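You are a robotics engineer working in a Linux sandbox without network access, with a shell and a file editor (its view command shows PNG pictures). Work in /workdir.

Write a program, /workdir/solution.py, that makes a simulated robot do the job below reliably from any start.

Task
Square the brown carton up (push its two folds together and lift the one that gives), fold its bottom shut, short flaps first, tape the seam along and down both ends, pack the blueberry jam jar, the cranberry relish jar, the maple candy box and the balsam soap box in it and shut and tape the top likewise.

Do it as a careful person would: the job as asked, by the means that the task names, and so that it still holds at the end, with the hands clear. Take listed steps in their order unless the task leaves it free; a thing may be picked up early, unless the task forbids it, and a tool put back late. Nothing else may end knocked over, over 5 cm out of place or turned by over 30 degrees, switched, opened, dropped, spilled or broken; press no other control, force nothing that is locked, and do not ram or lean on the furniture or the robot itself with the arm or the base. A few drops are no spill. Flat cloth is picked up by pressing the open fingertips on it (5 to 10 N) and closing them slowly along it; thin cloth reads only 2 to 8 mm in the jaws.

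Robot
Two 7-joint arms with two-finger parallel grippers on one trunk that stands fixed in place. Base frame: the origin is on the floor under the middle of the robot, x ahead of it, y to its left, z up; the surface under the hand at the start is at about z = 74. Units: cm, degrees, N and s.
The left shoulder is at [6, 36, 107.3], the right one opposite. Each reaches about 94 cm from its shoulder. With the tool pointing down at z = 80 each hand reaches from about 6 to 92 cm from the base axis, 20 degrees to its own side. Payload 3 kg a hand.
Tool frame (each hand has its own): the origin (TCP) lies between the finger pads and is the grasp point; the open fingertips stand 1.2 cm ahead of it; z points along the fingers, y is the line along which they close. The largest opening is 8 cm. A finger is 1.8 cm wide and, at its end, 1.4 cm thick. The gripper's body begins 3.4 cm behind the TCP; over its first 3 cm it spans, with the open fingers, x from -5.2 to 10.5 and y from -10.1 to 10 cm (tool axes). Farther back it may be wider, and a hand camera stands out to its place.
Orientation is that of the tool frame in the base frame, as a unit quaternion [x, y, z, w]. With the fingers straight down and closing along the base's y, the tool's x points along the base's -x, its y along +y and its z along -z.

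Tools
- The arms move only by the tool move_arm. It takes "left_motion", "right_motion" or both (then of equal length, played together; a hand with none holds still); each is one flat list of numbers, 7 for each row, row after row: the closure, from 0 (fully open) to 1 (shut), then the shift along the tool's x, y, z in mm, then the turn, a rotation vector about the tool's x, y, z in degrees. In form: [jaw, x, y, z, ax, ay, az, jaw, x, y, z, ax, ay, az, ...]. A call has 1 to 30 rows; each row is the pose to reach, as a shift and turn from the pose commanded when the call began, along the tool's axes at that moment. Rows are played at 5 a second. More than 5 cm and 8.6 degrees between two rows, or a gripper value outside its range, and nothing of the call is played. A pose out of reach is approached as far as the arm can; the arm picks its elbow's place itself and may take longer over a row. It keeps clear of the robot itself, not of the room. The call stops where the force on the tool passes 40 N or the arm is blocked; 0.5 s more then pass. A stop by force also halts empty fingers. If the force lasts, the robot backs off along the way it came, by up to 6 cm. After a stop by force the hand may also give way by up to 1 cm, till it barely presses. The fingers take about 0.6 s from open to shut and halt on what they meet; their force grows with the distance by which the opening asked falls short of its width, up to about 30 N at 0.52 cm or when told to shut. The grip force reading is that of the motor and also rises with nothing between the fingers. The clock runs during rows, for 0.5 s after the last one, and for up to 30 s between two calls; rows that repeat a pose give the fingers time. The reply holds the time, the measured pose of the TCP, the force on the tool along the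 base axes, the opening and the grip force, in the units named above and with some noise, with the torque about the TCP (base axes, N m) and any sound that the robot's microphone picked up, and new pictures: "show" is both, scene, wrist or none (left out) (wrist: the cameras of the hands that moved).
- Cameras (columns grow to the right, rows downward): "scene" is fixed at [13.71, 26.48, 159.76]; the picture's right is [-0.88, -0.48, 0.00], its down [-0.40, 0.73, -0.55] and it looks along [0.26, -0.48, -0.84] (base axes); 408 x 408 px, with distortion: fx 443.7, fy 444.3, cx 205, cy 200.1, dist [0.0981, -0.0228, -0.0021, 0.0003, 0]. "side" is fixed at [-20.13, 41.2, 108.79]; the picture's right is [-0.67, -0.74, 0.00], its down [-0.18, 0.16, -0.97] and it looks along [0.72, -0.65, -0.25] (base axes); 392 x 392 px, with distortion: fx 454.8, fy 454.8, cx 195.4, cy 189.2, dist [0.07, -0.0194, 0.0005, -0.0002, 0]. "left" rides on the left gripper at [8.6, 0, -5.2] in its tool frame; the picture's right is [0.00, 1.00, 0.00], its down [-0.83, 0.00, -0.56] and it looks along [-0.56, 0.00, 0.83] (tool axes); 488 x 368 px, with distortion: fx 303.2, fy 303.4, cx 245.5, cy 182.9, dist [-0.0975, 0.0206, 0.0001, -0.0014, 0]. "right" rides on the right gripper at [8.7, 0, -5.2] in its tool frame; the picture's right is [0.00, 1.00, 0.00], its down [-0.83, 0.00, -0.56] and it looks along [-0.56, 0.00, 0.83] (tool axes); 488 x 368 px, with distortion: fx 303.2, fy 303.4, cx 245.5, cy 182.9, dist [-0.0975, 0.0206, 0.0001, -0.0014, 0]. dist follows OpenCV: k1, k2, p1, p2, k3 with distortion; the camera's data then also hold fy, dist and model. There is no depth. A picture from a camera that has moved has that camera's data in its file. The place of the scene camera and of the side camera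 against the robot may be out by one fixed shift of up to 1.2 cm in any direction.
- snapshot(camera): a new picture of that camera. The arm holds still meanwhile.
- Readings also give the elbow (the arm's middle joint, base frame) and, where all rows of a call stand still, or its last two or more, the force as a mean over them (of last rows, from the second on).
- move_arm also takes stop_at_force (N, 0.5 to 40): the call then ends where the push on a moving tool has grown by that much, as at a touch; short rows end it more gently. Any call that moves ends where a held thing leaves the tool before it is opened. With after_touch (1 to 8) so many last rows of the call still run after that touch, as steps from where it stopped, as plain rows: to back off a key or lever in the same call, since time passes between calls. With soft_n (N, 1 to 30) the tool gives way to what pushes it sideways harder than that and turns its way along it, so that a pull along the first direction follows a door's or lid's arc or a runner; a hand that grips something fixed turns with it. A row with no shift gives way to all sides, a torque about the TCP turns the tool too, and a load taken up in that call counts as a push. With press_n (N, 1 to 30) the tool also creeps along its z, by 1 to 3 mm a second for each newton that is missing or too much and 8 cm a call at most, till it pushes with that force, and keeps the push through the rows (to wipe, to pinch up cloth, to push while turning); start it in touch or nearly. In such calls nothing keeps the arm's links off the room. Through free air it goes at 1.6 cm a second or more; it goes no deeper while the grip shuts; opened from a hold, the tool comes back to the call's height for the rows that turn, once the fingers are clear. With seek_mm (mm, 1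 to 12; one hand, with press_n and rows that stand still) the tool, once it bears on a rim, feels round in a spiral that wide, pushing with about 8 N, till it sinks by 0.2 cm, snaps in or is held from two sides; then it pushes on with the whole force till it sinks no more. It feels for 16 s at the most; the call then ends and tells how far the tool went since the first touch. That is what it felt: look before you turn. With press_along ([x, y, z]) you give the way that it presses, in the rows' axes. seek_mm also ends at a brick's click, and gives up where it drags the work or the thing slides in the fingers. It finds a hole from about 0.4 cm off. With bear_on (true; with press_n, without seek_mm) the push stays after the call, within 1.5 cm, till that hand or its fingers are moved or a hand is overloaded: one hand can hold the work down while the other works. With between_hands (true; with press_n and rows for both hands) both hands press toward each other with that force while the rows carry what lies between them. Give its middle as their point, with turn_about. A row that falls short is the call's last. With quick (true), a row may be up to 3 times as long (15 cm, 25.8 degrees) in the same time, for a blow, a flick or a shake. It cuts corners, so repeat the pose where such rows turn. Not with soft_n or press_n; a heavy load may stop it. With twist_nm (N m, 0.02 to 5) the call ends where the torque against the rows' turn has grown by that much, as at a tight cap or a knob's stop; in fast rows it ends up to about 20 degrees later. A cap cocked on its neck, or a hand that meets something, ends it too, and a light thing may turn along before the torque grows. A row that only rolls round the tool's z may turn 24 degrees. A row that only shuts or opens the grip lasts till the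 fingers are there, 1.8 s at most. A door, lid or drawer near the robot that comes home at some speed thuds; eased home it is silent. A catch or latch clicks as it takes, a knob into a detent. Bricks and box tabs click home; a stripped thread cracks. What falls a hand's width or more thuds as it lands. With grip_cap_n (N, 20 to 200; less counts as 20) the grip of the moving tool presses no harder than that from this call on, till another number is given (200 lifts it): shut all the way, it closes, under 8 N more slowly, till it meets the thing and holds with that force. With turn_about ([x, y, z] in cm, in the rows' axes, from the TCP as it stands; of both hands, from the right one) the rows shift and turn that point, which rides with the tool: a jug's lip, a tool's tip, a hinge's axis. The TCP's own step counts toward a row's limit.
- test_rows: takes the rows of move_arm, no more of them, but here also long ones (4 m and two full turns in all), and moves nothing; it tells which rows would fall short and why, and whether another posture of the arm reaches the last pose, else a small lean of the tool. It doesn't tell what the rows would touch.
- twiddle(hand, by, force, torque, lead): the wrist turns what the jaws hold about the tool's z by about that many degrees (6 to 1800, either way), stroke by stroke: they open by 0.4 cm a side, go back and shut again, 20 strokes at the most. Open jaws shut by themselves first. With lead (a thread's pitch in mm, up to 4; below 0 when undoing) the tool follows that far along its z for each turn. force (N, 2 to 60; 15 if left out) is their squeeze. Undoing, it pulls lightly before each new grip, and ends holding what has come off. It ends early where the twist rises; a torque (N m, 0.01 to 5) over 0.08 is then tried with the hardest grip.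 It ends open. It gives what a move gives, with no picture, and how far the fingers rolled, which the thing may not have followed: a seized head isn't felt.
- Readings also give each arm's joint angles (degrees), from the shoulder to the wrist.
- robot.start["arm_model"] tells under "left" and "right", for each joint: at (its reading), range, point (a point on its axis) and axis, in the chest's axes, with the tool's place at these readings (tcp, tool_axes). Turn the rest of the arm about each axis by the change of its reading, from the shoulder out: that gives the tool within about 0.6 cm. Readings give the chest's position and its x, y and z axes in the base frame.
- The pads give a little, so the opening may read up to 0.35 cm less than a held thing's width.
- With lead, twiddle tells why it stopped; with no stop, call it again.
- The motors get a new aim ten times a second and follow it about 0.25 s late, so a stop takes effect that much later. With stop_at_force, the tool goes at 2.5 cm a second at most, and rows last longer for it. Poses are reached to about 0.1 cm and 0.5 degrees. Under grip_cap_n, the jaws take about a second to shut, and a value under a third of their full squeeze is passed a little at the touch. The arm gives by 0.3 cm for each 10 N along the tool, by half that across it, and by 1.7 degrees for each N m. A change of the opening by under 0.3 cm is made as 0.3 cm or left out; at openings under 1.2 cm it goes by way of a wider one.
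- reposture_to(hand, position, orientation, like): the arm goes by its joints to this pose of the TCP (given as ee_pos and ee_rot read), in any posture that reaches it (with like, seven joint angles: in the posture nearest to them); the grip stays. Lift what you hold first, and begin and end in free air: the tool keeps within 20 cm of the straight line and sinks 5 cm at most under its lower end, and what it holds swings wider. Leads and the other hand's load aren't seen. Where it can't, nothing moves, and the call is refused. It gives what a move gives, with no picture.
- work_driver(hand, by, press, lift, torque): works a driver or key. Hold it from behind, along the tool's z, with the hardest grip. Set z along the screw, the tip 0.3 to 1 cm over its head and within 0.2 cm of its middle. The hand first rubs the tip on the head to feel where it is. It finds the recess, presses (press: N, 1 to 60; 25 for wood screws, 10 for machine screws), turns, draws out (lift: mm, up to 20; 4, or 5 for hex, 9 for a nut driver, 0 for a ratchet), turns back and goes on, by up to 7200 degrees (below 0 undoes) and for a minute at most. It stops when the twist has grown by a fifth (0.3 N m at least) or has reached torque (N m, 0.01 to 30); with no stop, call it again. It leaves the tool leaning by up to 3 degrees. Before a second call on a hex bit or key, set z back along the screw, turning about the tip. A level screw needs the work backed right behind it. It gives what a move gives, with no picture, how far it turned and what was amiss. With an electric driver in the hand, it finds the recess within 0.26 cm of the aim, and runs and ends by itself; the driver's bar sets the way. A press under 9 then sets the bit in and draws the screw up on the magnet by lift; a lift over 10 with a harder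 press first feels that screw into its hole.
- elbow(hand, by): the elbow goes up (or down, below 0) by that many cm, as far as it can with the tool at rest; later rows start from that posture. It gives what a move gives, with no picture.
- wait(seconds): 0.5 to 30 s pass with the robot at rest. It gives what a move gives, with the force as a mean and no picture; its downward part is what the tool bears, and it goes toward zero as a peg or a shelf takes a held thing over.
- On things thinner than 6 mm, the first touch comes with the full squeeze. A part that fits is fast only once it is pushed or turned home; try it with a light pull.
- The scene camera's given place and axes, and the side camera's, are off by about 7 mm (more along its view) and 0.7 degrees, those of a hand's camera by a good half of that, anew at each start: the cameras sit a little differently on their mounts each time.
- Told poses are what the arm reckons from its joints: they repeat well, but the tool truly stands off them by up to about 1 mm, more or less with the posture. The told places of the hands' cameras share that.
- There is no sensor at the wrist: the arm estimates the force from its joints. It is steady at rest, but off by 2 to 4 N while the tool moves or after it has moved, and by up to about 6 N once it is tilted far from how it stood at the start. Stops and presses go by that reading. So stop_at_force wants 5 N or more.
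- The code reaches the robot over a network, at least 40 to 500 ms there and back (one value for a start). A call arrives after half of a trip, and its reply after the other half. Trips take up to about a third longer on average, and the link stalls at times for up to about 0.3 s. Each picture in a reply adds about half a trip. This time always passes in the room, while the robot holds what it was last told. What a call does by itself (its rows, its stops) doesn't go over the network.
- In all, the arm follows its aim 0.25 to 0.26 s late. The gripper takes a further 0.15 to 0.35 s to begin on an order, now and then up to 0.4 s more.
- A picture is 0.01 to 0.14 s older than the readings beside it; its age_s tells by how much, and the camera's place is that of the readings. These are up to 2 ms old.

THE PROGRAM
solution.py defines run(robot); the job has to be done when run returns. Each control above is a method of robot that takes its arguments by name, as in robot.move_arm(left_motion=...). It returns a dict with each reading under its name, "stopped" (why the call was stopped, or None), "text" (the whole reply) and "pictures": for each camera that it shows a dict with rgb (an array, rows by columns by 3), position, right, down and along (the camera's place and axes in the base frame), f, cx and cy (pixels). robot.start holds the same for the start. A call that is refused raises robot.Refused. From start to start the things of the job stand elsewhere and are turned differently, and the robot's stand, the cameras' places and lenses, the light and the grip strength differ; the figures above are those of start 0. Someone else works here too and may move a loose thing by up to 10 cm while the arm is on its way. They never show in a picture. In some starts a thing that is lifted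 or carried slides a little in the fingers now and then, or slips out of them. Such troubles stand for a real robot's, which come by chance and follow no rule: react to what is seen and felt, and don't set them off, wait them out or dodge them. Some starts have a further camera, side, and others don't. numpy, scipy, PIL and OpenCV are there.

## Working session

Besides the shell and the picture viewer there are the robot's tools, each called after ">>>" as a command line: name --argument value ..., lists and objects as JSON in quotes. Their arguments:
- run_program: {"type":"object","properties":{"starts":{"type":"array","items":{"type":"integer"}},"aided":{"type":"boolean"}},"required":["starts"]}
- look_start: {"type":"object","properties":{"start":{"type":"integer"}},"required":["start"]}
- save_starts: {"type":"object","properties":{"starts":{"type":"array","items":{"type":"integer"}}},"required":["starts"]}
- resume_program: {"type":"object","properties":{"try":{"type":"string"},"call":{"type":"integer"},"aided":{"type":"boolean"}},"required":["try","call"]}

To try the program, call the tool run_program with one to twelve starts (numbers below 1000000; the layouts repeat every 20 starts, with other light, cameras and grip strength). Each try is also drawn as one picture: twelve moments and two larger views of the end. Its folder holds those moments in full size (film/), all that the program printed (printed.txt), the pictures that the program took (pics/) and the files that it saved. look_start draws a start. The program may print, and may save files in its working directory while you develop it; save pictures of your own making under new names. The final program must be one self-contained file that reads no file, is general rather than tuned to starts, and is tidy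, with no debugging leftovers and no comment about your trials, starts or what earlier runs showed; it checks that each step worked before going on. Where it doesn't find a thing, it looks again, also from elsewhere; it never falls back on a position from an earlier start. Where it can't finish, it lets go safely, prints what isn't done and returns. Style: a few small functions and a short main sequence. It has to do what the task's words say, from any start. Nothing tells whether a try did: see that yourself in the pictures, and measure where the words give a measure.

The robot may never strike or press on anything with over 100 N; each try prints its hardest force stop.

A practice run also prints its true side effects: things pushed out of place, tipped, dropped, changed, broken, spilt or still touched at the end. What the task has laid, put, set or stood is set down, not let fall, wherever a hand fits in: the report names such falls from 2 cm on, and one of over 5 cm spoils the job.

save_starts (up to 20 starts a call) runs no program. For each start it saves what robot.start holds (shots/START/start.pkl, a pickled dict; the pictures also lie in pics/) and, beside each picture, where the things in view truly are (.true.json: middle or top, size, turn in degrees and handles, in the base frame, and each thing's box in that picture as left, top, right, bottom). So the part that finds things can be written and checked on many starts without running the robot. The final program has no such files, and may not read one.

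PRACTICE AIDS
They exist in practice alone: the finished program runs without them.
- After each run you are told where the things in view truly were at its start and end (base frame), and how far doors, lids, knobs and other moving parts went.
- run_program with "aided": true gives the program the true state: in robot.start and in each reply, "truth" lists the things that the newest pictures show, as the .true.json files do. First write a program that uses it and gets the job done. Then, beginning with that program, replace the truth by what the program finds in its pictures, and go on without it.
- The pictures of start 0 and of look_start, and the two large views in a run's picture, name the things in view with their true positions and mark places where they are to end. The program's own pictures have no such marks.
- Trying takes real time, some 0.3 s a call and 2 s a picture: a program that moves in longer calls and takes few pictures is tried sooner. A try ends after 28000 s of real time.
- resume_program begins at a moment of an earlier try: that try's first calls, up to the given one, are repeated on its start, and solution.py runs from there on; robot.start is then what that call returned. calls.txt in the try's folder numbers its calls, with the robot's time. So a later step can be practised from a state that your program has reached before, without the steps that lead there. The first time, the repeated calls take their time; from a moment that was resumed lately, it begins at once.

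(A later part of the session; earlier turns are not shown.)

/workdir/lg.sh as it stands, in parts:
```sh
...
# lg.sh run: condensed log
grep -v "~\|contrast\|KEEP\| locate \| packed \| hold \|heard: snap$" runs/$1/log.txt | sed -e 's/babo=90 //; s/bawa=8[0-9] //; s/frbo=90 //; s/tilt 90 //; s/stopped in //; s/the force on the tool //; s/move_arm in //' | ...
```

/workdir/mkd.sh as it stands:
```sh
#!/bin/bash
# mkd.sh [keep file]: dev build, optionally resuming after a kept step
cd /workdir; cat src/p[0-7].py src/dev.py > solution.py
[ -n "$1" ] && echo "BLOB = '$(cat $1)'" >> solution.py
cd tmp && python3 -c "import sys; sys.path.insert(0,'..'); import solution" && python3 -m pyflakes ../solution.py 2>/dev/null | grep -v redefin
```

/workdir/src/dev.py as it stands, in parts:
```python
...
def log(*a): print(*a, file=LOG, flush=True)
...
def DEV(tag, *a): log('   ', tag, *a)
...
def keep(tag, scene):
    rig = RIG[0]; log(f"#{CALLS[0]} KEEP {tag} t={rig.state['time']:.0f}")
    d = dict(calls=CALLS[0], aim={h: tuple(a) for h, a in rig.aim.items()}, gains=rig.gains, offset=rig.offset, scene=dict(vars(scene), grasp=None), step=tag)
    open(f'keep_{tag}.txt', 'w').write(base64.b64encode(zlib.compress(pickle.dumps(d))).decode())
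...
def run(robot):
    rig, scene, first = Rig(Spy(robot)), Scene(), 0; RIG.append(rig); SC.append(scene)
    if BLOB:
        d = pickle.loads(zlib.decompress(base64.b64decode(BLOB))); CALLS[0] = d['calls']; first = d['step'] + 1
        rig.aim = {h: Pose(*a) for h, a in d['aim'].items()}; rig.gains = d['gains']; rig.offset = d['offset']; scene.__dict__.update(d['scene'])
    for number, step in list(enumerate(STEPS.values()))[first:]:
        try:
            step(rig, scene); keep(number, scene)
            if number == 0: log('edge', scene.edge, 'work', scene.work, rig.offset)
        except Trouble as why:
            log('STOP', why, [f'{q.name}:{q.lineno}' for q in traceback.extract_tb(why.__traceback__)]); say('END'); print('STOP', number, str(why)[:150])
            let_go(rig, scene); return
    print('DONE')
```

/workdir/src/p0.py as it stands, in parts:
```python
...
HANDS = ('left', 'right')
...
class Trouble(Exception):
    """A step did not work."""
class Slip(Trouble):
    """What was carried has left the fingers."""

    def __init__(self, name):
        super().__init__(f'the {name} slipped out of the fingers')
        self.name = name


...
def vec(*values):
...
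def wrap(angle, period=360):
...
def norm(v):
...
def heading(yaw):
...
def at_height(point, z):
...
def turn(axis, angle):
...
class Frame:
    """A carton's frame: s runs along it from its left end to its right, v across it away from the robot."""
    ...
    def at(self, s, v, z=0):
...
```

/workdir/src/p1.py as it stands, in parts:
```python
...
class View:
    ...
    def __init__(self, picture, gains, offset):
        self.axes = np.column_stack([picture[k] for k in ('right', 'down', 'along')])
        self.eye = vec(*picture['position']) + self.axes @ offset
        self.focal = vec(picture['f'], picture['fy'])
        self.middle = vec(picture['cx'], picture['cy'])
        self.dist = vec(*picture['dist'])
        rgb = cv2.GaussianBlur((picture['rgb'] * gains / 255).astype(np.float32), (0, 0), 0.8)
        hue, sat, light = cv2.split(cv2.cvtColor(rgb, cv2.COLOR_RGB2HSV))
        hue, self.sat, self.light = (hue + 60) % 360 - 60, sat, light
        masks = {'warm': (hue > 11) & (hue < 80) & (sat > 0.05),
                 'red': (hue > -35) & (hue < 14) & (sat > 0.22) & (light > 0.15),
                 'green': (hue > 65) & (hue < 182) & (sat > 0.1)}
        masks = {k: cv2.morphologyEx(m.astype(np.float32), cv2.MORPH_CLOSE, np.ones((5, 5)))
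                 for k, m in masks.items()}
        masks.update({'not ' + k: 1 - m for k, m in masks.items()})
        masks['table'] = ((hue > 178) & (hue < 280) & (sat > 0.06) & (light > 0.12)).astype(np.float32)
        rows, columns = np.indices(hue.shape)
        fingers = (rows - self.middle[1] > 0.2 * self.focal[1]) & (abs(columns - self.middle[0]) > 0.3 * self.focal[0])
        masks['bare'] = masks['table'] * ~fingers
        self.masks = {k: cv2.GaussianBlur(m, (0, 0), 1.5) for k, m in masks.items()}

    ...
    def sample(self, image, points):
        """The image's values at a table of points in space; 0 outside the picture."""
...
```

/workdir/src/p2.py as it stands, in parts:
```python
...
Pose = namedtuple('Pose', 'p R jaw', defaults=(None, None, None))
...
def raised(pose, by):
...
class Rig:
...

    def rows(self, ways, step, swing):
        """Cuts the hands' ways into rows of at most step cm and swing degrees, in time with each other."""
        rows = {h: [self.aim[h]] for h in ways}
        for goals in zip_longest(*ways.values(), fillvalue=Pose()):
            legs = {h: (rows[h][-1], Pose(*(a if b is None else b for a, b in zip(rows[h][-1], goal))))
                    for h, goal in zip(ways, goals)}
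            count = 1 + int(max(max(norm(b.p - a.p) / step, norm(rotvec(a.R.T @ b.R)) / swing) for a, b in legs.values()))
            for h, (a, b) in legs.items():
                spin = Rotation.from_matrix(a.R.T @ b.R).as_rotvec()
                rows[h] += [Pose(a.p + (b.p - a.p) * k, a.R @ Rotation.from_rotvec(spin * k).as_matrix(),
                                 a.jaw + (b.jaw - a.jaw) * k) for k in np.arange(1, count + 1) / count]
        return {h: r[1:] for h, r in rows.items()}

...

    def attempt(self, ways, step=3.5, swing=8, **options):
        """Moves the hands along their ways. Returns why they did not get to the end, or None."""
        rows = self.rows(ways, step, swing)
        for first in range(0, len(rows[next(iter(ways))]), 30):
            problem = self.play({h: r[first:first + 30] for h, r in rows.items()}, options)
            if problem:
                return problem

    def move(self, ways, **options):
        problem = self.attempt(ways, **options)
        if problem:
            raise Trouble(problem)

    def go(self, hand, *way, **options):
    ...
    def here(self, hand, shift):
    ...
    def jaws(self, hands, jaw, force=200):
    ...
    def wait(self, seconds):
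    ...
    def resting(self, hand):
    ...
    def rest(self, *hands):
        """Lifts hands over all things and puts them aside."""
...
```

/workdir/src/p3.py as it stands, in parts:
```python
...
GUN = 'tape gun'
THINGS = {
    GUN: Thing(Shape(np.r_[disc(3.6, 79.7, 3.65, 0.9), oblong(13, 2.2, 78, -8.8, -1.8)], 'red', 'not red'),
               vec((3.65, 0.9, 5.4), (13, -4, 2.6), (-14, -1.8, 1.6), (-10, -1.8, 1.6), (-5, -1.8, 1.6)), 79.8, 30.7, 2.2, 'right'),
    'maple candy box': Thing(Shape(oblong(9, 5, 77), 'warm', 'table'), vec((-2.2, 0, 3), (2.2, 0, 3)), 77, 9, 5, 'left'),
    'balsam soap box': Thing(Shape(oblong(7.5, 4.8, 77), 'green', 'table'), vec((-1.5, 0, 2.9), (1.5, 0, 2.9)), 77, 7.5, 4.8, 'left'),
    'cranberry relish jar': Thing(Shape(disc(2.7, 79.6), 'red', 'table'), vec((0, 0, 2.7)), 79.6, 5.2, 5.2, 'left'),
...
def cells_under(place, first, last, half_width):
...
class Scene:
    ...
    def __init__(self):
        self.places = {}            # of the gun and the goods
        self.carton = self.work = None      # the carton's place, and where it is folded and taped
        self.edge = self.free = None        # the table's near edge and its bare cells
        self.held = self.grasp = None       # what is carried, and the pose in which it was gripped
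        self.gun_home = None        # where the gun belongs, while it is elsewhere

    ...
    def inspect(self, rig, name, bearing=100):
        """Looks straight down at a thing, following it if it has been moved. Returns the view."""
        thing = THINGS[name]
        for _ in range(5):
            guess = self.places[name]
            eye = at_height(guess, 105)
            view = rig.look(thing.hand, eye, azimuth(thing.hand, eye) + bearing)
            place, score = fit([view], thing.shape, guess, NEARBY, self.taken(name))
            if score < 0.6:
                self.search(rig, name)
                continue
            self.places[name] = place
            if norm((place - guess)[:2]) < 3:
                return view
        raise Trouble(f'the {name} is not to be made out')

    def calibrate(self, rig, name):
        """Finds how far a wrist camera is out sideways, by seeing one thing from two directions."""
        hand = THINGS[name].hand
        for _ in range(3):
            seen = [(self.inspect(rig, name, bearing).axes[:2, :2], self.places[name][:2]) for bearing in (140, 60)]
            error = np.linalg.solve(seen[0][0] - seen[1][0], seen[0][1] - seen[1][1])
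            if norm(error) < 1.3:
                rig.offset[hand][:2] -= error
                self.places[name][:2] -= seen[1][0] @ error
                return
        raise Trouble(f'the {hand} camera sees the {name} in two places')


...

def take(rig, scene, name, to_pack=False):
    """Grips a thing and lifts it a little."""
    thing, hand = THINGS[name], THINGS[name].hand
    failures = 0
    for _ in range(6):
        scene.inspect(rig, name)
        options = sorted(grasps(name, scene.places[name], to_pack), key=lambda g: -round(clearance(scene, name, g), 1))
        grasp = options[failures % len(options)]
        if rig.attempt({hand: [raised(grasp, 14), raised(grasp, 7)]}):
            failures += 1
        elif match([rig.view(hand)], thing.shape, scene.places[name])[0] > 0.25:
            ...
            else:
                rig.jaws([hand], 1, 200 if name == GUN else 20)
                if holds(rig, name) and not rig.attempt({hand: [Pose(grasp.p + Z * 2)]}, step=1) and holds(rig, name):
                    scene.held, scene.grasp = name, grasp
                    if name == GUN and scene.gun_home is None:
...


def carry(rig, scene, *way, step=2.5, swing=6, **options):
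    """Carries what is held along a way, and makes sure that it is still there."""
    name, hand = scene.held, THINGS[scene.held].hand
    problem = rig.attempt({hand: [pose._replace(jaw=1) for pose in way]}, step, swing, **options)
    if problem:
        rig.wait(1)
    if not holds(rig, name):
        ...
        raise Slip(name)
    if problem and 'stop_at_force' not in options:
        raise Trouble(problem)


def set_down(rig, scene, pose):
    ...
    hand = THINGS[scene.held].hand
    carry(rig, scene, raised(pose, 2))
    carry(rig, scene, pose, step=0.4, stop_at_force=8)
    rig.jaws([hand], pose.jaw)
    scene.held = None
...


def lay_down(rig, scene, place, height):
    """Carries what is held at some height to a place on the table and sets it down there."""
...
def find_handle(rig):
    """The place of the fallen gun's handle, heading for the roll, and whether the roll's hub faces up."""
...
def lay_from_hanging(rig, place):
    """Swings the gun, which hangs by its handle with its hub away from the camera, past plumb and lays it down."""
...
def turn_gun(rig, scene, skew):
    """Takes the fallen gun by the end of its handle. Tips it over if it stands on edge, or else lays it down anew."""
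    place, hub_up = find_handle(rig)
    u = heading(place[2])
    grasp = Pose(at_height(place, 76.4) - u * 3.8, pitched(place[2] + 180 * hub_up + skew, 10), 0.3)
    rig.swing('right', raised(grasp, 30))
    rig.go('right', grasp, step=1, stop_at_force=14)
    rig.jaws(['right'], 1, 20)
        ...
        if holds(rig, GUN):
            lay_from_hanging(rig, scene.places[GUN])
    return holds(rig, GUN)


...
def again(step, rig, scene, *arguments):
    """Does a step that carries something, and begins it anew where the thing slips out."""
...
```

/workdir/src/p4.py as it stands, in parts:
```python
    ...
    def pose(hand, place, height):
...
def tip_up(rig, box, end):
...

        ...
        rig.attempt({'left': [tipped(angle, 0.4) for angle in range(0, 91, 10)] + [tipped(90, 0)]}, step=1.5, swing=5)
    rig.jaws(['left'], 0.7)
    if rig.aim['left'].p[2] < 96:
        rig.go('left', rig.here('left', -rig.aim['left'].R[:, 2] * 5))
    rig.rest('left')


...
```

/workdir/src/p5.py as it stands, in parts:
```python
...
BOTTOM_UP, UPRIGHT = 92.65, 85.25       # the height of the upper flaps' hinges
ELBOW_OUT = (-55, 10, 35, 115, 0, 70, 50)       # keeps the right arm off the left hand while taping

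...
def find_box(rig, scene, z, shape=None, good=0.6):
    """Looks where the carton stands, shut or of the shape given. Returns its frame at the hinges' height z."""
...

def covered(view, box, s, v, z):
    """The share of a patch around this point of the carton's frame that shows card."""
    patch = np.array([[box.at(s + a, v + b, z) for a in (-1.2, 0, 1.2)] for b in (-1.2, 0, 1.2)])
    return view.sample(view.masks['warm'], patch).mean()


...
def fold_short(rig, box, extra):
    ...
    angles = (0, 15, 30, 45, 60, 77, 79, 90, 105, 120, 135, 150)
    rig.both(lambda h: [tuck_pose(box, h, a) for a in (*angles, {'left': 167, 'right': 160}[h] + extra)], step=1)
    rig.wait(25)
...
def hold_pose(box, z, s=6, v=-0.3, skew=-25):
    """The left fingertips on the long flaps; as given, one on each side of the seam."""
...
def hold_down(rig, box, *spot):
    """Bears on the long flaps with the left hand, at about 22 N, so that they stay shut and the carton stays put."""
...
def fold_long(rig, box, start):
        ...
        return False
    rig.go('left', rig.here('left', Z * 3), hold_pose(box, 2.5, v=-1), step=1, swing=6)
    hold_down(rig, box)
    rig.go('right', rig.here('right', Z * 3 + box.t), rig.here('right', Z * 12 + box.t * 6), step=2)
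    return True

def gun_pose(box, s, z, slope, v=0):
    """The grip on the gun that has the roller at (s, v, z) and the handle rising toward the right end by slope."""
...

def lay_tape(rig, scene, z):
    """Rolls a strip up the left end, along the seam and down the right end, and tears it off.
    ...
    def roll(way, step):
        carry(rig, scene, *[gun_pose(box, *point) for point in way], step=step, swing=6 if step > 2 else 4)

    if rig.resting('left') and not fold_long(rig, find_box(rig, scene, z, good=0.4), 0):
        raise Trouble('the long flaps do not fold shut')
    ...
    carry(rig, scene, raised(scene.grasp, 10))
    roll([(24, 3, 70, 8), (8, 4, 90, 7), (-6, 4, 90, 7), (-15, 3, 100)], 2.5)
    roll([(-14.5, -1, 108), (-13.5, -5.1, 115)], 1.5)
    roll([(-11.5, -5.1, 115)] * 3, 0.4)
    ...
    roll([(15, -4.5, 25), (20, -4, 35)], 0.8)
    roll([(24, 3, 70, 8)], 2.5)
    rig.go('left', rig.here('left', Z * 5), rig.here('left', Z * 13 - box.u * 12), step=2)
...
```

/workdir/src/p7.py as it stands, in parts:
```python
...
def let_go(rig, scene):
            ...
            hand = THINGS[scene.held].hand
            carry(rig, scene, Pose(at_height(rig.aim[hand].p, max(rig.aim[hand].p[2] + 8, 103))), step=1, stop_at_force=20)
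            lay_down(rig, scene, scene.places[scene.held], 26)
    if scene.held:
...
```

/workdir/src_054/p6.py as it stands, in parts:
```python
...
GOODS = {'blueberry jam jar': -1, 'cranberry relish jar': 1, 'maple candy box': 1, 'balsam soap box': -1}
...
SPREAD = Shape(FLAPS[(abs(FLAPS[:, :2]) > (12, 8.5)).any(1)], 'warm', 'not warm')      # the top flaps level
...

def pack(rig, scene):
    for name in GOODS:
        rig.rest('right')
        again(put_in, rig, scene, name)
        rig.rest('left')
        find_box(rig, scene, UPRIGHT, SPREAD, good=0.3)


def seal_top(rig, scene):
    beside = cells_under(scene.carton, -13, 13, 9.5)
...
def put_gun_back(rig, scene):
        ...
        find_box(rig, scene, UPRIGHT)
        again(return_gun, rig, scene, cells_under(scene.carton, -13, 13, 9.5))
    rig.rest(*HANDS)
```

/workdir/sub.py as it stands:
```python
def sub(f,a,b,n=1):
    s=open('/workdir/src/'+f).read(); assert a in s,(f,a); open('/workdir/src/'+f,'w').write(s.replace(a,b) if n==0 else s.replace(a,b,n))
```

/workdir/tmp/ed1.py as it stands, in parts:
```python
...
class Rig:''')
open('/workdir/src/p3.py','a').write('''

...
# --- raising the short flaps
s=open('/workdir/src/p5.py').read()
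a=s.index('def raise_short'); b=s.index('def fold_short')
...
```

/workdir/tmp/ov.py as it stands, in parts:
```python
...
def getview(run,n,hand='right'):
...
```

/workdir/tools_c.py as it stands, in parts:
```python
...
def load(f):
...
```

View /workdir/tmp/a.png

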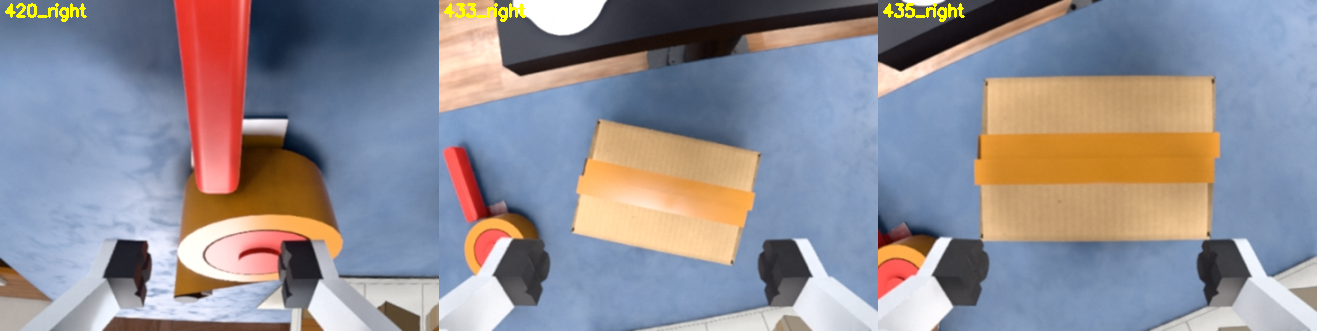

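```bash
cd /workdir; python3 - <<'E'
from sub import sub
sub('p5.py',"{'left': 167, 'right': 160}","{'left': 165, 'right': 161}")
sub('p5.py',"""    rig.go('left', rig.here('left', Z * 3), hold_pose(box, 2.5, v=-1), step=1, swing=6)
    hold_down(rig, box)
    rig.go('right', rig.here('right', Z * 3 + box.t), rig.here('right', Z * 12 + box.t * 6), step=2)
""","""    rig.go('left', rig.here('left', Z * 3), hold_pose(box, 2.5, v=-1), hold_pose(box, -0.4), step=1, swing=6)
    rig.go('right', rig.here('right', Z * 3 + box.t), rig.here('right', Z * 12 + box.t * 6), step=2)
    hold_down(rig, box)
""")
sub('p4.py',"""    rig.jaws(['left'], 0.7)
    if rig.aim['left'].p[2] < 96:
        rig.go('left', rig.here('left', -rig.aim['left'].R[:, 2] * 5))
    rig.rest('left')
""","""    rig.jaws(['left'], 0.7)
    p, R, _ = rig.aim['left']
    rig.attempt({'left': [Pose(p + Z * 8, turn(box.u, 30) @ R) if p[2] > 96 else Pose(p - R[:, 2] * 5)]}, step=2)
    rig.rest('left')
""")
sub('p3.py',"""    carry(rig, scene, raised(pose, 2))
    carry(rig, scene, pose, step=0.4, stop_at_force=8)
""","""    carry(rig, scene, raised(pose, 3))
    rig.attempt({hand: [pose._replace(jaw=1)]}, step=0.4, stop_at_force=8)
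""")
sub('p3.py',"def carry(rig, scene, *way, step=2.5, swing=6, **options):","def carry(rig, scene, *way, step=2.5, swing=6):")
sub('p3.py',"step, swing, **options)\n    if problem:\n        rig.wait(1)","step, swing)\n    if problem:\n        rig.wait(1)")
sub('p3.py',"    if problem and 'stop_at_force' not in options:","    if problem:")
sub('p7.py',", step=1, stop_at_force=20)\n            lay_down",", step=1)\n            lay_down")
sub('p3.py',"""                rig.jaws([hand], 1, 200 if name == GUN else 20)
""","""                rig.jaws([hand], 1, 200 if name == GUN else 20)
                scene.seat = seat(rig) if name == GUN else None
""")
sub('p3.py',"""def take(rig, scene""",'''def seat(rig):
    """The gun's red handle and hub between the fingers, as the wrist camera sees them."""
    view = rig.view('right')
    return (view.masks['red'] > 0.5) & (abs(np.arange(view.sat.shape[1]) - view.middle[0]) < 0.45 * view.focal[0])


def take(rig, scene''')
sub('p3.py',"""        self.gun_home = None  ""","""        self.seat = None            # how the gun sat in the jaws when it was gripped
        self.gun_home = None  """)
sub('p3.py',"""    place, hub_up = find_handle(rig)
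    u = heading(place[2])
""","""    place, hub_up = find_handle(rig)
    u, old = heading(place[2]), scene.places[GUN]
    if hub_up and norm(Frame(place, 0).at(8.8, 1.8) - at_height(old, 0)) < 8 and abs(wrap(place[2] - old[2])) < 30:
        return True
""")
sub('p3.py',"lay_from_hanging(rig, scene.places[GUN])","lay_from_hanging(rig, old)")
sub('p5.py',"""    if rig.resting('left') and not""",'''    def check_seat(way_back):
        now = seat(rig)
        DEV('seat', (now & scene.seat).sum() / (now | scene.seat).sum())
        if (now & scene.seat).sum() < 0.7 * (now | scene.seat).sum():
            roll(way_back, 2.5)
            lay_down(rig, scene, scene.places[GUN], 10)
            raise Slip(GUN)

    if rig.resting('left') and not''')
sub('p5.py',"""    roll([(24, 3, 70, 8), (8, 4, 90, 7), (-6, 4, 90, 7), (-15, 3, 100)], 2.5)
""","""    check_seat([])
    roll(OVER_CARTON, 2.5)
    check_seat(OVER_CARTON[::-1])
""")
sub('p5.py',"    roll([(24, 3, 70, 8)], 2.5)","    roll(OVER_CARTON[:1], 2.5)")
sub('p5.py',"ELBOW_OUT = ","OVER_CARTON = [(24, 3, 70, 8), (8, 4, 90, 7), (-6, 4, 90, 7), (-15, 3, 100)]        # the gun's way to the left end\nELBOW_OUT = ")
sub('p5.py',"carry(rig, scene, *[gun_pose(box, *point) for point in way], step","carry(rig, scene, *[gun_pose(box, *point) for point in way], step")
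sub('p5.py',"    check_seat([])\n","    check_seat([])\n")
E
grep -n "KEEP" runs/061_start110/log.txt | tail -2; python3 - <<'E'
import re
s=open('/workdir/src/p2.py').read()
print(s[s.index('    def attempt'):s.index('    def move')])
E
```

```text
40:#209 KEEP 6 t=472
60:#292 KEEP 7 t=630
    def attempt(self, ways, step=3.5, swing=8, **options):
        """Moves the hands along their ways. Returns why they did not get to the end, or None."""
        rows = self.rows(ways, step, swing)
        for first in range(0, len(rows[next(iter(ways))]), 30):
            problem = self.play({h: r[first:first + 30] for h, r in rows.items()}, options)
            if problem:
                return problem
```

```bash
cd /workdir; python3 - <<'E'
from sub import sub
sub('p0.py','"""What was carried has left the fingers."""','"""What was carried has slid in the fingers or left them."""')
sub('p0.py',"slipped out of the fingers","slipped")
sub('dev.py',"dict(vars(scene), grasp=None)","dict(vars(scene), grasp=None, seat=None)")
E
./mkd.sh runs/061_start110/keep_7.txt; echo ok
```

```text
ok
```

>>> resume_program --try "061_start110" --call 292 --aided true

```text
start 110: the program ran to its end; ended at 973 s after 165 calls; force stops 0; side effects: maple candy box was let fall 2 cm into its place; picture: runs/062_start110/film.png
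truly, at the start (base frame, cm): brown carton middle [43.0, -14.0, 74.2], turned -90.0 degrees; blueberry jam jar middle [50.8, 2.1, 76.8], turned 144.0 degrees; brown carton inside top [38.0, -14.0, 81.8], turned -90.0 degrees; cranberry relish jar middle [54.1, 17.2, 76.8], turned -132.0 degrees; maple candy box middle [37.2, 3.5, 75.5], turned 136.0 degrees; balsam soap box middle [32.2, 15.3, 75.5], turned 59.0 degrees; brown carton back top flap middle [52.4, -29.0, 75.1], turned to 0.0 degrees (shut 90.0, open 0.0); carton leaflet middle [77.0, -21.5, 87.3], turned -90.0 degrees; brown carton back wall middle [43.0, -29.0, 75.1], turned to 178.0 degrees (shut 90.0, open 0.0); brown carton right wall middle [43.0, -32.5, 74.4], turned to 2.0 degrees (shut 90.0, open 0.0); brown carton front top flap middle [52.4, -14.0, 74.2], turned to 0.0 degrees (shut 90.0, open 0.0); brown carton left top flap middle [52.0, -10.5, 74.8], turned to 0.0 degrees (shut 90.0, open 0.0); brown carton left wall middle [43.0, -10.5, 74.8], turned to 2.0 degrees (shut 90.0, open 0.0); brown carton back bottom flap middle [33.6, -29.0, 75.1], turned to 0.0 degrees (shut 90.0, open 0.0); brown carton right bottom flap middle [34.0, -32.5, 74.4], turned to -0.0 degrees (shut 90.0, open 0.0); red tape gun middle [44.5, -54.5, 76.9], turned 10.0 degrees
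truly, at the end (base frame, cm): brown carton middle [49.6, -27.5, 79.7], turned -111.0 degrees; blueberry jam jar middle [39.6, -23.1, 77.1], turned -106.0 degrees; brown carton inside top [42.4, -24.8, 74.8], turned -111.0 degrees; cranberry relish jar middle [45.7, -26.0, 77.1], turned 149.0 degrees; maple candy box middle [39.2, -30.6, 76.2], turned 163.0 degrees; balsam soap box middle [44.9, -17.7, 76.2], turned 152.0 degrees; red tape gun middle [44.0, -56.7, 76.9], turned 10.0 degrees; brown carton right top flap middle [40.0, -31.5, 85.1], turned to 87.5 degrees (shut 90.0, open 0.0); brown carton front top flap middle [47.9, -26.9, 88.7], turned to 27.9 degrees (shut 90.0, open 0.0); brown carton right wall middle [38.5, -35.0, 79.7], turned to 91.8 degrees (shut 90.0, open 0.0); brown carton back top flap middle [37.1, -22.2, 88.7], turned to 27.5 degrees (shut 90.0, open 0.0)
truly, parts that move: brown carton back top flap turns from 90 (shut) to 0 (open) degrees: 0 at the start, -159.2 to 90.5 on the way, 27.5 at the end; brown carton back wall turns from 90 (shut) to 0 (open) degrees: 178 at the start, 45 to 178 on the way, 88.2 at the end; brown carton right wall turns from 90 (shut) to 0 (open) degrees: 2 at the start, 2 to 135 on the way, 91.8 at the end; brown carton front top flap turns from 90 (shut) to 0 (open) degrees: 0 at the start, -157.8 to 90.4 on the way, 27.9 at the end; brown carton left top flap turns from 90 (shut) to 0 (open) degrees: 0 at the start, -160 to 159.4 on the way, 96.9 at the end; brown carton left wall turns from 90 (shut) to 0 (open) degrees: 2 at the start, 2 to 135 on the way, 91.8 at the end; brown carton back bottom flap turns from 90 (shut) to 0 (open) degrees: 0 at the start, 0 to 90.5 on the way, 90 at the end;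 brown carton right bottom flap turns from 90 (shut) to 0 (open) degrees: -0 at the start, -0 to 151.4 on the way, 89.7 at the end
the tape gun slipped; it is taken up again
the tape gun slipped; it is taken up again
the tape gun slipped; it is taken up again
STOP 8 the tape gun slipped
```

```bash
cd /workdir; cat runs/062_start110/log.txt | sed -e 's/babo=90 //; s/bawa=8[0-9] //; s/frbo=90 //; s/tilt 90 //' | cut -c1-180
```

```text
#297 raised bato=-83 frto=-82 lebo=90 leto=9 ribo=90 rito=10 ([42.3, -24.6, 74.8], -111.0)
#301 dwell lebo=90 leto=159 ribo=90 rito=150 [ 0.  -5.7  2.7] [1.2 2.9 3.2]
#310 short True bato=-83 frto=-82 lebo=90 leto=97 ribo=90 rito=87 ([42.3, -24.6, 74.8], -111.0)
      lim 312 left j7=115 fold_long
      lim 318 left j7=115 hold_down
#319 hold [ 0.5 -0.4 17.6]
#319 long True [ 0.5 -0.4 17.6]
#321 locate [  42.44  -24.52 -112.43    0.  ] 0.59 bato=90 frto=90 lebo=90 leto=97 ribo=90 rito=92 ([42.4, -24.7, 74.8], -112.0)
#330 took tape gun [ 44.44 -54.63   9.94] ([44.4, -54.8, 76.9], 10.0, 0) o 2.25
    ~331 t=734.1 tape gun rel [-3.9   1.71  3.01] z 87 tilt 0 o 2.18 g 34.0 F [ 1.6  0.7 -2.5] T [ 0.09  0.47 -0.24]
    seat 0.2990304184990409
  !335 move_arm in ['lay_down', 'set_down'] stopped in row 4 (right hand): the force on the tool changed by as much as was asked
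#349 locate [  42.46  -24.43 -112.09    0.  ] 0.85 bato=28 frto=28 lebo=90 leto=97 ribo=90 rito=88 ([42.4, -24.7, 74.8], -112.0)
      lim 355 left j7=116 hold_down
      lim 356 left j7=116 hold_down
#356 hold [-0.4 -0.5 19.4]
#356 long True [-0.4 -0.5 19.4]
#358 locate [  42.44  -24.56 -111.86    0.  ] 0.58 bato=90 frto=90 lebo=90 leto=97 ribo=90 rito=92 ([42.4, -24.7, 74.8], -112.0)
#367 took tape gun [ 44.53 -54.73  10.16] ([44.5, -54.7, 78.8], 10.0, 0) o 2.2
  !368 move_arm in ['lay_tape', 'carry'] stopped in row 4 (right hand): the held thing left the tool
    ~368 t=795.7 tape gun rel [-0.73  0.19 10.28] z 87 tilt 0 o 0.0 g 26.6 F [1.7 0.6 1.5] T [-0.14  0.15  0.08]
#383 locate [  42.46  -24.47 -111.79    0.  ] 0.84 bato=28 frto=28 lebo=90 leto=97 ribo=90 rito=88 ([42.4, -24.7, 74.8], -112.0)
      lim 387 left j7=115 fold_long
      lim 389 left j7=116 hold_down
      lim 390 left j7=115 hold_down
#390 hold [ 1.  -1.3 18.5]
#390 long True [ 1.  -1.3 18.5]
#392 locate [  42.42  -24.54 -111.8     0.  ] 0.58 bato=90 frto=90 lebo=90 leto=97 ribo=90 rito=92 ([42.4, -24.7, 74.8], -111.0)
#401 took tape gun [ 43.75 -56.43  10.32] ([43.8, -56.6, 78.8], 10.0, 0) o 2.2
    ~402 t=856.3 tape gun rel [-4.35  1.69  0.92] z 87 tilt 0 o 2.2 g 34.5 F [ 1.8  1.8 -2.2] T [-0.02  0.59 -0.06]
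    seat 0.7744345554013228
    seat 0.5893736207774571
#424 locate [  42.49  -24.51 -111.48    0.  ] 0.85 bato=28 frto=28 lebo=90 leto=97 ribo=90 rito=88 ([42.4, -24.7, 74.8], -111.0)
      lim 428 left j7=115 fold_long
      lim 430 left j7=116 hold_down
      lim 431 left j7=116 hold_down
#431 hold [ 0.5 -2.1 18.7]
#431 long True [ 0.5 -2.1 18.7]
#433 locate [  42.44  -24.59 -111.38    0.  ] 0.58 bato=90 frto=90 lebo=90 leto=97 ribo=90 rito=92 ([42.4, -24.8, 74.8], -111.0)
#442 took tape gun [ 43.9  -56.58   9.9 ] ([43.8, -56.7, 79.0], 10.0, 0) o 2.2
    seat 0.7275823686553874
    seat 0.6149142713061019
STOP the tape gun slipped ['run:1365', 'seal_top:1231', 'seal:1114', 'again:692', 'lay_tape:1064', 'check_seat:1054']
#453 END t=964 | l [ 39.6 -29.7  86.8] F[-0. -1. 18.] o8.0 [41, 43, 23, 97, -120, 21, 116] | r [ 39.8 -59.1  97. ] F[2. 0. 3.] o4.8 [-38, -19, 2, 158, 22, 32, -64]
```

```bash
cd /workdir; grep -n snapshot runs/062_start110/calls.txt | awk -F: '$1>320' | awk '{print $1}' | cut -d: -f2 | tr '\n' ' '; ls runs/062_start110/pics | grep right.png | tr '\n' ' '; python3 - <<'E'
import json,glob,numpy as np
for f in sorted(glob.glob('/workdir/runs/062_start110/pics/*right.json')):
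    d=json.load(open(f)); print(f[-14:-11],np.round(d['position']).astype(int).tolist(),end='; ')
E
```

```text
321 324 326 329 332 342 344 349 358 361 363 366 376 378 383 392 395 397 400 403 406 417 419 424 433 436 438 441 444 447 337_right.png 354_right.png 367_right.png 370_right.png 372_right.png 376_right.png 379_right.png 389_right.png 391_right.png 396_right.png 406_right.png 409_right.png 411_right.png 414_right.png 424_right.png 427_right.png 432_right.png 441_right.png 444_right.png 446_right.png 449_right.png 453_right.png 456_right.png 467_right.png 469_right.png 474_right.png 484_right.png 487_right.png 489_right.png 492_right.png 495_right.png 498_right.png 337 [38, -24, 122]; 354 [38, -24, 125]; 367 [38, -24, 122]; 370 [44, -55, 105]; 372 [31, -59, 87]; 376 [31, -59, 80]; 379 [31, -59, 90]; 389 [40, -62, 124]; 391 [36, -58, 118]; 396 [38, -25, 122]; 406 [38, -25, 122]; 409 [44, -55, 105]; 411 [31, -59, 87]; 414 [31, -59, 80]; 424 [40, -62, 124]; 427 [34, -60, 118]; 432 [38, -25, 122]; 441 [38, -25, 122]; 444 [45, -55, 105]; 446 [30, -61, 87]; 449 [30, -61, 80]; 453 [30, -61, 90]; 456 [54, -4, 116]; 467 [40, -62, 124]; 469 [35, -60, 118]; 474 [38, -25, 122]; 484 [38, -25, 122]; 487 [44, -56, 105]; 489 [30, -61, 87]; 492 [30, -61, 80]; 495 [30, -61, 89]; 498 [53, -4, 116]; 
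```

```bash
cd /workdir; P=runs/062_start110/pics; python3 tools_m.py tmp/a.png 4 0.62 $P/376_right.png $P/379_right.png $P/449_right.png $P/453_right.png $P/456_right.png $P/492_right.png $P/495_right.png $P/498_right.png
```

```text
(no output)
```

View /workdir/tmp/a.png

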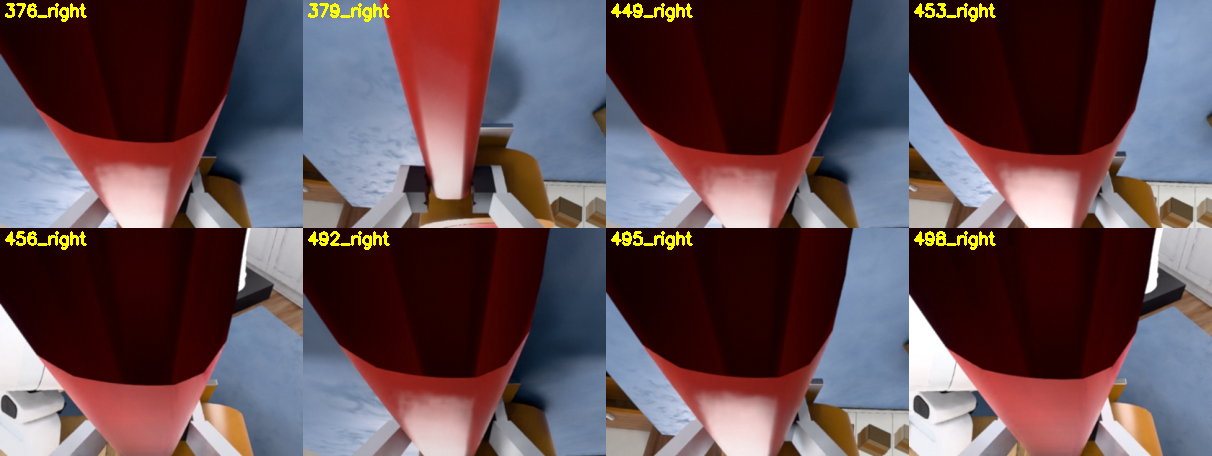

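```bash
cd /workdir; python3 - <<'E'
from sub import sub
sub('p1.py',"(sat > 0.22) & (light > 0.15),","(sat > 0.22) & (sat * light > 0.04),")
sub('p3.py',"""                scene.seat = seat(rig) if name == GUN else None
""","")
s=open('src/p3.py').read(); a=s.index('def seat(rig)'); b=s.index('def take(rig'); open('src/p3.py','w').write(s[:a]+s[b:])
sub('p3.py',"""        self.seat = None            # how the gun sat in the jaws when it was gripped
""","")
s=open('src/p5.py').read(); a=s.index('    def check_seat'); b=s.index("    if rig.resting('left') and not"); open('src/p5.py','w').write(s[:a]+s[b:])
sub('p5.py','''def lay_tape(rig''','''def check_seat(rig, scene, *way_back):
    """Lays the gun down again if it has slid in the jaws; when it sits right, its handle fills most of the picture."""
    view = rig.view('right')
    DEV('seat', view.masks['red'][:int(view.middle[1])].mean())
    if view.masks['red'][:int(view.middle[1])].mean() < 0.5:
        carry(rig, scene, *way_back)
        lay_down(rig, scene, scene.places[GUN], 10)
        raise Slip(GUN)


def lay_tape(rig''')
sub('p5.py',"    check_seat([])\n","    check_seat(rig, scene)\n")
sub('p5.py',"    check_seat(OVER_CARTON[::-1])\n","    check_seat(rig, scene, *[gun_pose(box, *point) for point in OVER_CARTON[::-1]])\n")
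sub('p3.py',"""    for _ in range(3):
        try:
            return step(""","""    for _ in range(5):
        try:
            return step(""")
sub('dev.py',", seat=None)",")")
E
./mkd.sh; cp runs/061_start110/keep_0.txt runs/062_start110/; cd tmp; python3 - <<'E'
from ov import *
for n in (376,379,449,453,456,492,495,498):
    v,c=getview('062_start110',n); print(n, v.masks['red'][:int(v.middle[1])].mean().round(2),end='; ')
E
python3 e2.py | tail -3
```

```text
376 0.74; 379 0.33; 449 0.77; 453 0.76; 456 0.77; 492 0.76; 495 0.75; 498 0.76; 054_start107 199 [ 46. -56. 118.] [ 36.26 -66.06  36.77   0.  ] 0.68 [10  0] [0.]
054_start107 201 [ 62. -40. 118.] [ 37.75 -66.66  60.53   0.  ] 0.44 [50  0] [0.]
054_start107 203 [ 38. -36. 118.] [ 43.77 -67.38 129.9    0.  ] 0.29 [ 0 11] [0.]
```

```bash
cd /workdir; sed -i "s/\.mean() < 0.5:\n        carry//" src/p5.py; python3 - <<'E'
from sub import sub
sub('p5.py',"[:int(view.middle[1])].mean() < 0.5:","[:int(view.middle[1])].mean() < 0.55:")
E
cat > tmp/e3.py <<'E'
from ov import *
import glob,json,re
out=[]
for run in ('061_start108','061_start110','061_start112','054_start100','054_start101','054_start103','054_start105','054_start109','051_start73','051_start84','051_start89'):
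    calls=open(f'/workdir/runs/{run}/log.txt').read()
    d=pickle.loads(zlib.decompress(base64.b64decode(open(f'/workdir/runs/{run}/keep_7.txt').read())))
    box=Frame(d['scene']['carton'],UPRIGHT)
    L=[]
    for f in sorted(glob.glob(f'/workdir/runs/{run}/pics/*right.json')):
        j=json.load(open(f))
        if abs(j['position'][2]-121.85)<0.15: L.append(int(f.split('/')[-1][:3]))
    r=[]
    for n in (L[0],L[4]):
        v,c=getview(run,n)
        for name,side in GOODS.items():
            s,t,z=(0,3.4*side,-5) if 'jar' in name else (7*side,0,-7.5)
            patch=np.array([[box.at(s+a,t+b,z) for a in np.linspace(-1.5,1.5,7)] for b in np.linspace(-1.5,1.5,7)])
            m=v.sample(v.masks[THINGS[name].shape.colour],patch); st=v.sample(v.sat,patch)
            card=np.median(v.sample(v.sat,np.array([[box.at(s,t,0.5) for s in (-4,0,4)] for t in (-12,12)])))
            r.append(f'{m.mean():.1f}/{np.quantile(st,0.75)-card:.2f}')
        if n==L[4]: out.append(c['rgb'][80:290,120:370,::-1])
    print(run[-3:],round(card,2),*r[:4],'|',*r[4:])
while len(out)%6: out.append(out[0]*0)
cv2.imwrite('/workdir/tmp/a.png',np.vstack([np.hstack(out[i:i+6]) for i in range(0,len(out),6)]))
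E
cd tmp; python3 e3.py
```

```text
108 0.33 1.0/0.17 0.0/0.40 1.0/0.08 0.0/0.08 | 1.0/0.40 1.0/0.10 1.0/0.38 1.0/-0.01
110 0.33 1.0/0.13 0.0/0.27 1.0/0.02 0.0/0.05 | 1.0/0.40 1.0/0.07 1.0/0.25 1.0/-0.06Traceback (most recent call last):
  File "/workdir/tmp/e3.py", line 13, in <module>
    for n in (L[0],L[4]):
                   ~^^^
IndexError: list index out of range
```

View /workdir/tmp/a.png

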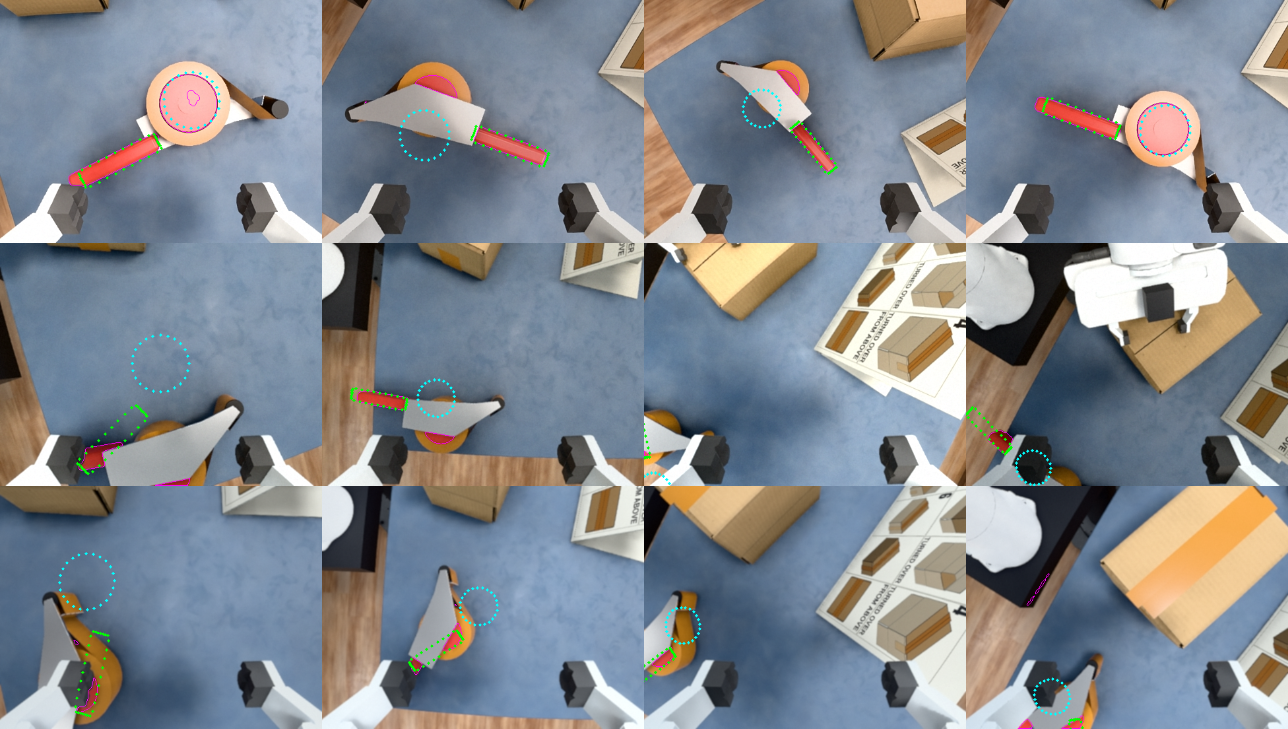

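```bash
cd /workdir/tmp; python3 - <<'E'
s=open('e3.py').read()
s=s.replace("if abs(j['position'][2]-121.85)<0.15: L.append(int(f.split('/')[-1][:3]))","if abs(j['position'][2]-121.85)<0.4 and abs(j['position'][1]+24)<6: L.append(int(f.split('/')[-1][:3]))")
s=s.replace("    r=[]\n","    r=[]\n    if len(L)<5: print(run,L); continue\n")
open('e3.py','w').write(s)
E
python3 e3.py
```

```text
108 0.33 1.0/0.17 0.0/0.40 1.0/0.08 0.0/0.08 | 1.0/0.40 1.0/0.10 1.0/0.38 1.0/-0.01
110 0.33 1.0/0.13 0.0/0.27 1.0/0.02 0.0/0.05 | 1.0/0.40 1.0/0.07 1.0/0.25 1.0/-0.06
112 0.34 1.0/0.05 0.0/0.43 1.0/0.01 0.0/0.03 | 1.0/0.32 0.9/0.06 1.0/0.19 1.0/-0.08
100 0.31 1.0/0.17 0.0/0.33 1.0/0.08 0.0/0.14 | 1.0/0.40 0.8/0.08 1.0/0.21 1.0/-0.04
101 0.33 1.0/0.37 0.0/0.55 1.0/0.22 0.0/0.20 | 1.0/0.52 1.0/0.15 1.0/0.43 1.0/0.02
103 0.34 1.0/0.09 0.0/0.17 1.0/0.04 0.0/0.09 | 1.0/0.37 1.0/0.09 1.0/0.35 1.0/-0.01
105 0.31 1.0/0.22 0.0/0.31 1.0/0.11 0.0/0.13 | 1.0/0.45 1.0/0.08 1.0/0.38 1.0/-0.06
109 0.34 1.0/0.12 0.0/0.22 1.0/0.06 0.0/0.03 | 1.0/0.38 1.0/0.08 1.0/0.41 1.0/-0.08
t73 0.35 1.0/0.08 0.0/0.30 1.0/0.04 0.0/0.08 | 1.0/0.34 0.9/0.08 1.0/0.21 1.0/-0.09
t84 0.35 1.0/0.24 0.0/0.39 1.0/0.12 0.0/0.10 | 1.0/0.42 1.0/0.03 1.0/0.36 1.0/-0.06
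t89 0.35 1.0/0.11 0.0/0.22 1.0/0.06 0.0/0.04 | 1.0/0.35 1.0/0.04 1.0/0.32 1.0/-0.09
```

View /workdir/tmp/a.png

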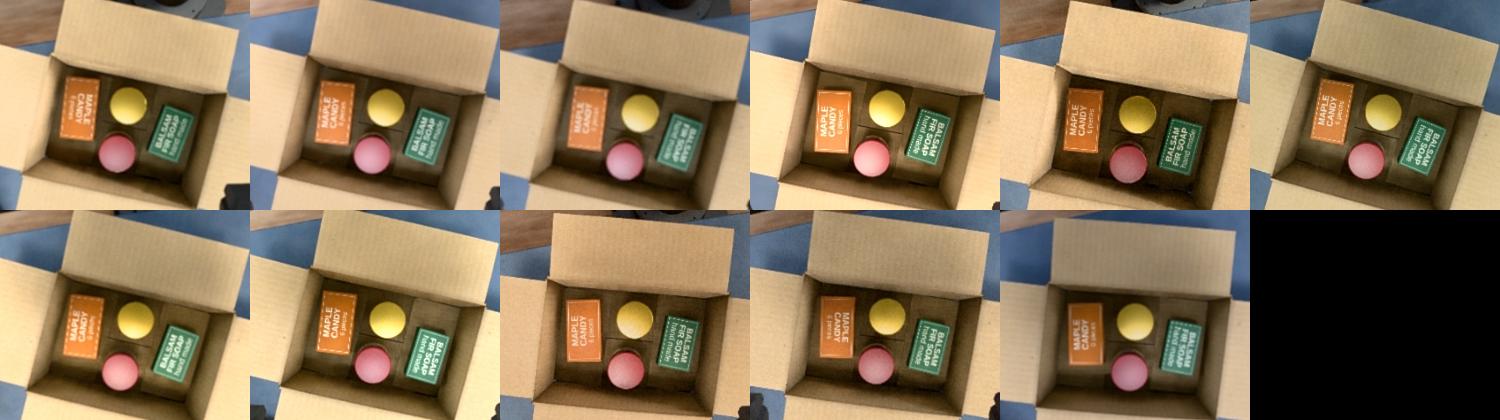

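```bash
cd /workdir; python3 - <<'E'
from sub import sub
sub('p6.py','''def pack(rig, scene):
    for name in GOODS:
        rig.rest('right')
        again(put_in, rig, scene, name)
        rig.rest('left')
        find_box(rig, scene, UPRIGHT, SPREAD, good=0.3)
''','''def brightness(view, box, name):
    """How bright the place of one of the goods in the carton is; the bare floor there lies in shade."""
    s, v, z = (0, 3.4 * GOODS[name], -5) if 'jar' in name else (7 * GOODS[name], 0, -7.5)
    return view.sample(view.light, patch(box, s, v, z)).mean() / view.sample(view.light, patch(box, 0, -12, 0.5)).mean()


def pack(rig, scene):
    box = Frame(scene.carton, UPRIGHT)
    for name in GOODS:
        empty = brightness(rig.seen, box, name)
        rig.rest('right')
        again(put_in, rig, scene, name)
        rig.rest('left')
        box = find_box(rig, scene, UPRIGHT, SPREAD, good=0.3)
        DEV('bright', empty, brightness(rig.seen, box, name))
        if brightness(rig.seen, box, name) < 1.15 * empty:
            raise Trouble(f'the {name} does not show in the carton')
''')
sub('p5.py','''def covered(view, box, s, v, z):
    """The share of a patch around this point of the carton's frame that shows card."""
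    patch = np.array([[box.at(s + a, v + b, z) for a in (-1.2, 0, 1.2)] for b in (-1.2, 0, 1.2)])
    return view.sample(view.masks['warm'], patch).mean()
''','''def patch(box, s, v, z):
    return np.array([[box.at(s + a, v + b, z) for a in (-1.2, 0, 1.2)] for b in (-1.2, 0, 1.2)])


def covered(view, box, *point):
    """The share of a patch around this point of the carton's frame that shows card."""
    return view.sample(view.masks['warm'], patch(box, *point)).mean()
''')
sub('dev.py',"    for number, step in list(","    if first == 7: find_box(rig, scene, UPRIGHT, SPREAD, good=0.3)\n    for number, step in list(")
sub('p6.py','''        again(return_gun, rig, scene, cells_under(scene.carton, -13, 13, 9.5))
    rig.rest(*HANDS)
''','''        again(return_gun, rig, scene, cells_under(scene.carton, -13, 13, 9.5))
    laid = scene.places[GUN]
    scene.inspect(rig, GUN)
    rig.rest(*HANDS)
    if scene.gun_home is not None or norm((scene.places[GUN] - laid)[:2]) > 4 or abs(wrap(scene.places[GUN][2] - laid[2])) > 25:
        raise Trouble(f'the {GUN} does not lie in its place')
''')
E
./mkd.sh; cd tmp; python3 - <<'E'
s=open('e3.py').read()
a=s.index('    for n in (L[0]'); b=s.index('while len(out)')
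s=s[:a]+"""    V=[getview(run,n)[0] for n in L[:5]]
    print(run[-3:],[f'{brightness(V[i],box,n):.2f}>{brightness(V[i+1],box,n):.2f}' for i,n in enumerate(GOODS)])
"""
exec(s)
E
```

```text
108 ['0.60>0.93', '0.54>0.91', '0.76>1.07', '0.61>0.68']
110 ['0.69>1.09', '0.71>1.13', '0.94>1.27', '0.78>0.84']
112 ['0.80>1.17', '0.60>1.12', '0.95>1.25', '0.76>0.90']
100 ['0.86>1.20', '0.84>1.33', '1.13>1.41', '0.91>0.99']
101 ['0.47>0.82', '0.41>0.74', '0.58>0.83', '0.49>0.57']
103 ['0.89>1.24', '0.81>1.29', '1.07>1.37', '0.87>0.99']
105 ['0.80>1.33', '0.87>1.35', '1.06>1.42', '1.00>1.10']
109 ['0.76>1.09', '0.75>1.11', '0.80>1.14', '0.88>1.05']
t73 ['0.81>1.11', '0.67>1.08', '0.94>1.19', '0.76>0.82']
t84 ['0.68>1.15', '0.68>1.12', '0.87>1.21', '0.87>1.00']
t89 ['0.83>1.35', '0.78>1.22', '0.88>1.24', '0.99>1.12']
```

```bash
cd /workdir; python3 - <<'E'
s=open('src/p6.py').read(); a=s.index('def brightness'); b=s.index('def seal_top')
s=s[:a]+'''def looks(view, box, name):
    """The brightness, against a flap's, and the colour of the place in the carton that one of the goods goes to."""
    spot = patch(box, 0, 3.4 * GOODS[name], -5) if 'jar' in name else patch(box, 7 * GOODS[name], 0, -7.5)
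    return vec(view.sample(view.light, spot).mean() / view.sample(view.light, patch(box, 0, -12, 0.5)).mean(),
               view.sample(view.masks[THINGS[name].shape.colour], spot).mean())


def pack(rig, scene):
    box = Frame(scene.carton, UPRIGHT)
    for name in GOODS:
        empty = looks(rig.seen, box, name)
        rig.rest('right')
        again(put_in, rig, scene, name)
        rig.rest('left')
        box = find_box(rig, scene, UPRIGHT, SPREAD, good=0.3)
        DEV('looks', looks(rig.seen, box, name) - empty)
        if (looks(rig.seen, box, name) - empty).max() < 0.1:
            raise Trouble(f'the {name} does not show in the carton')


'''+s[b:]
open('src/p6.py','w').write(s)
E
./mkd.sh; mkdir -p src_063; cp src/*.py src_063/
```

```text
(no output)
```

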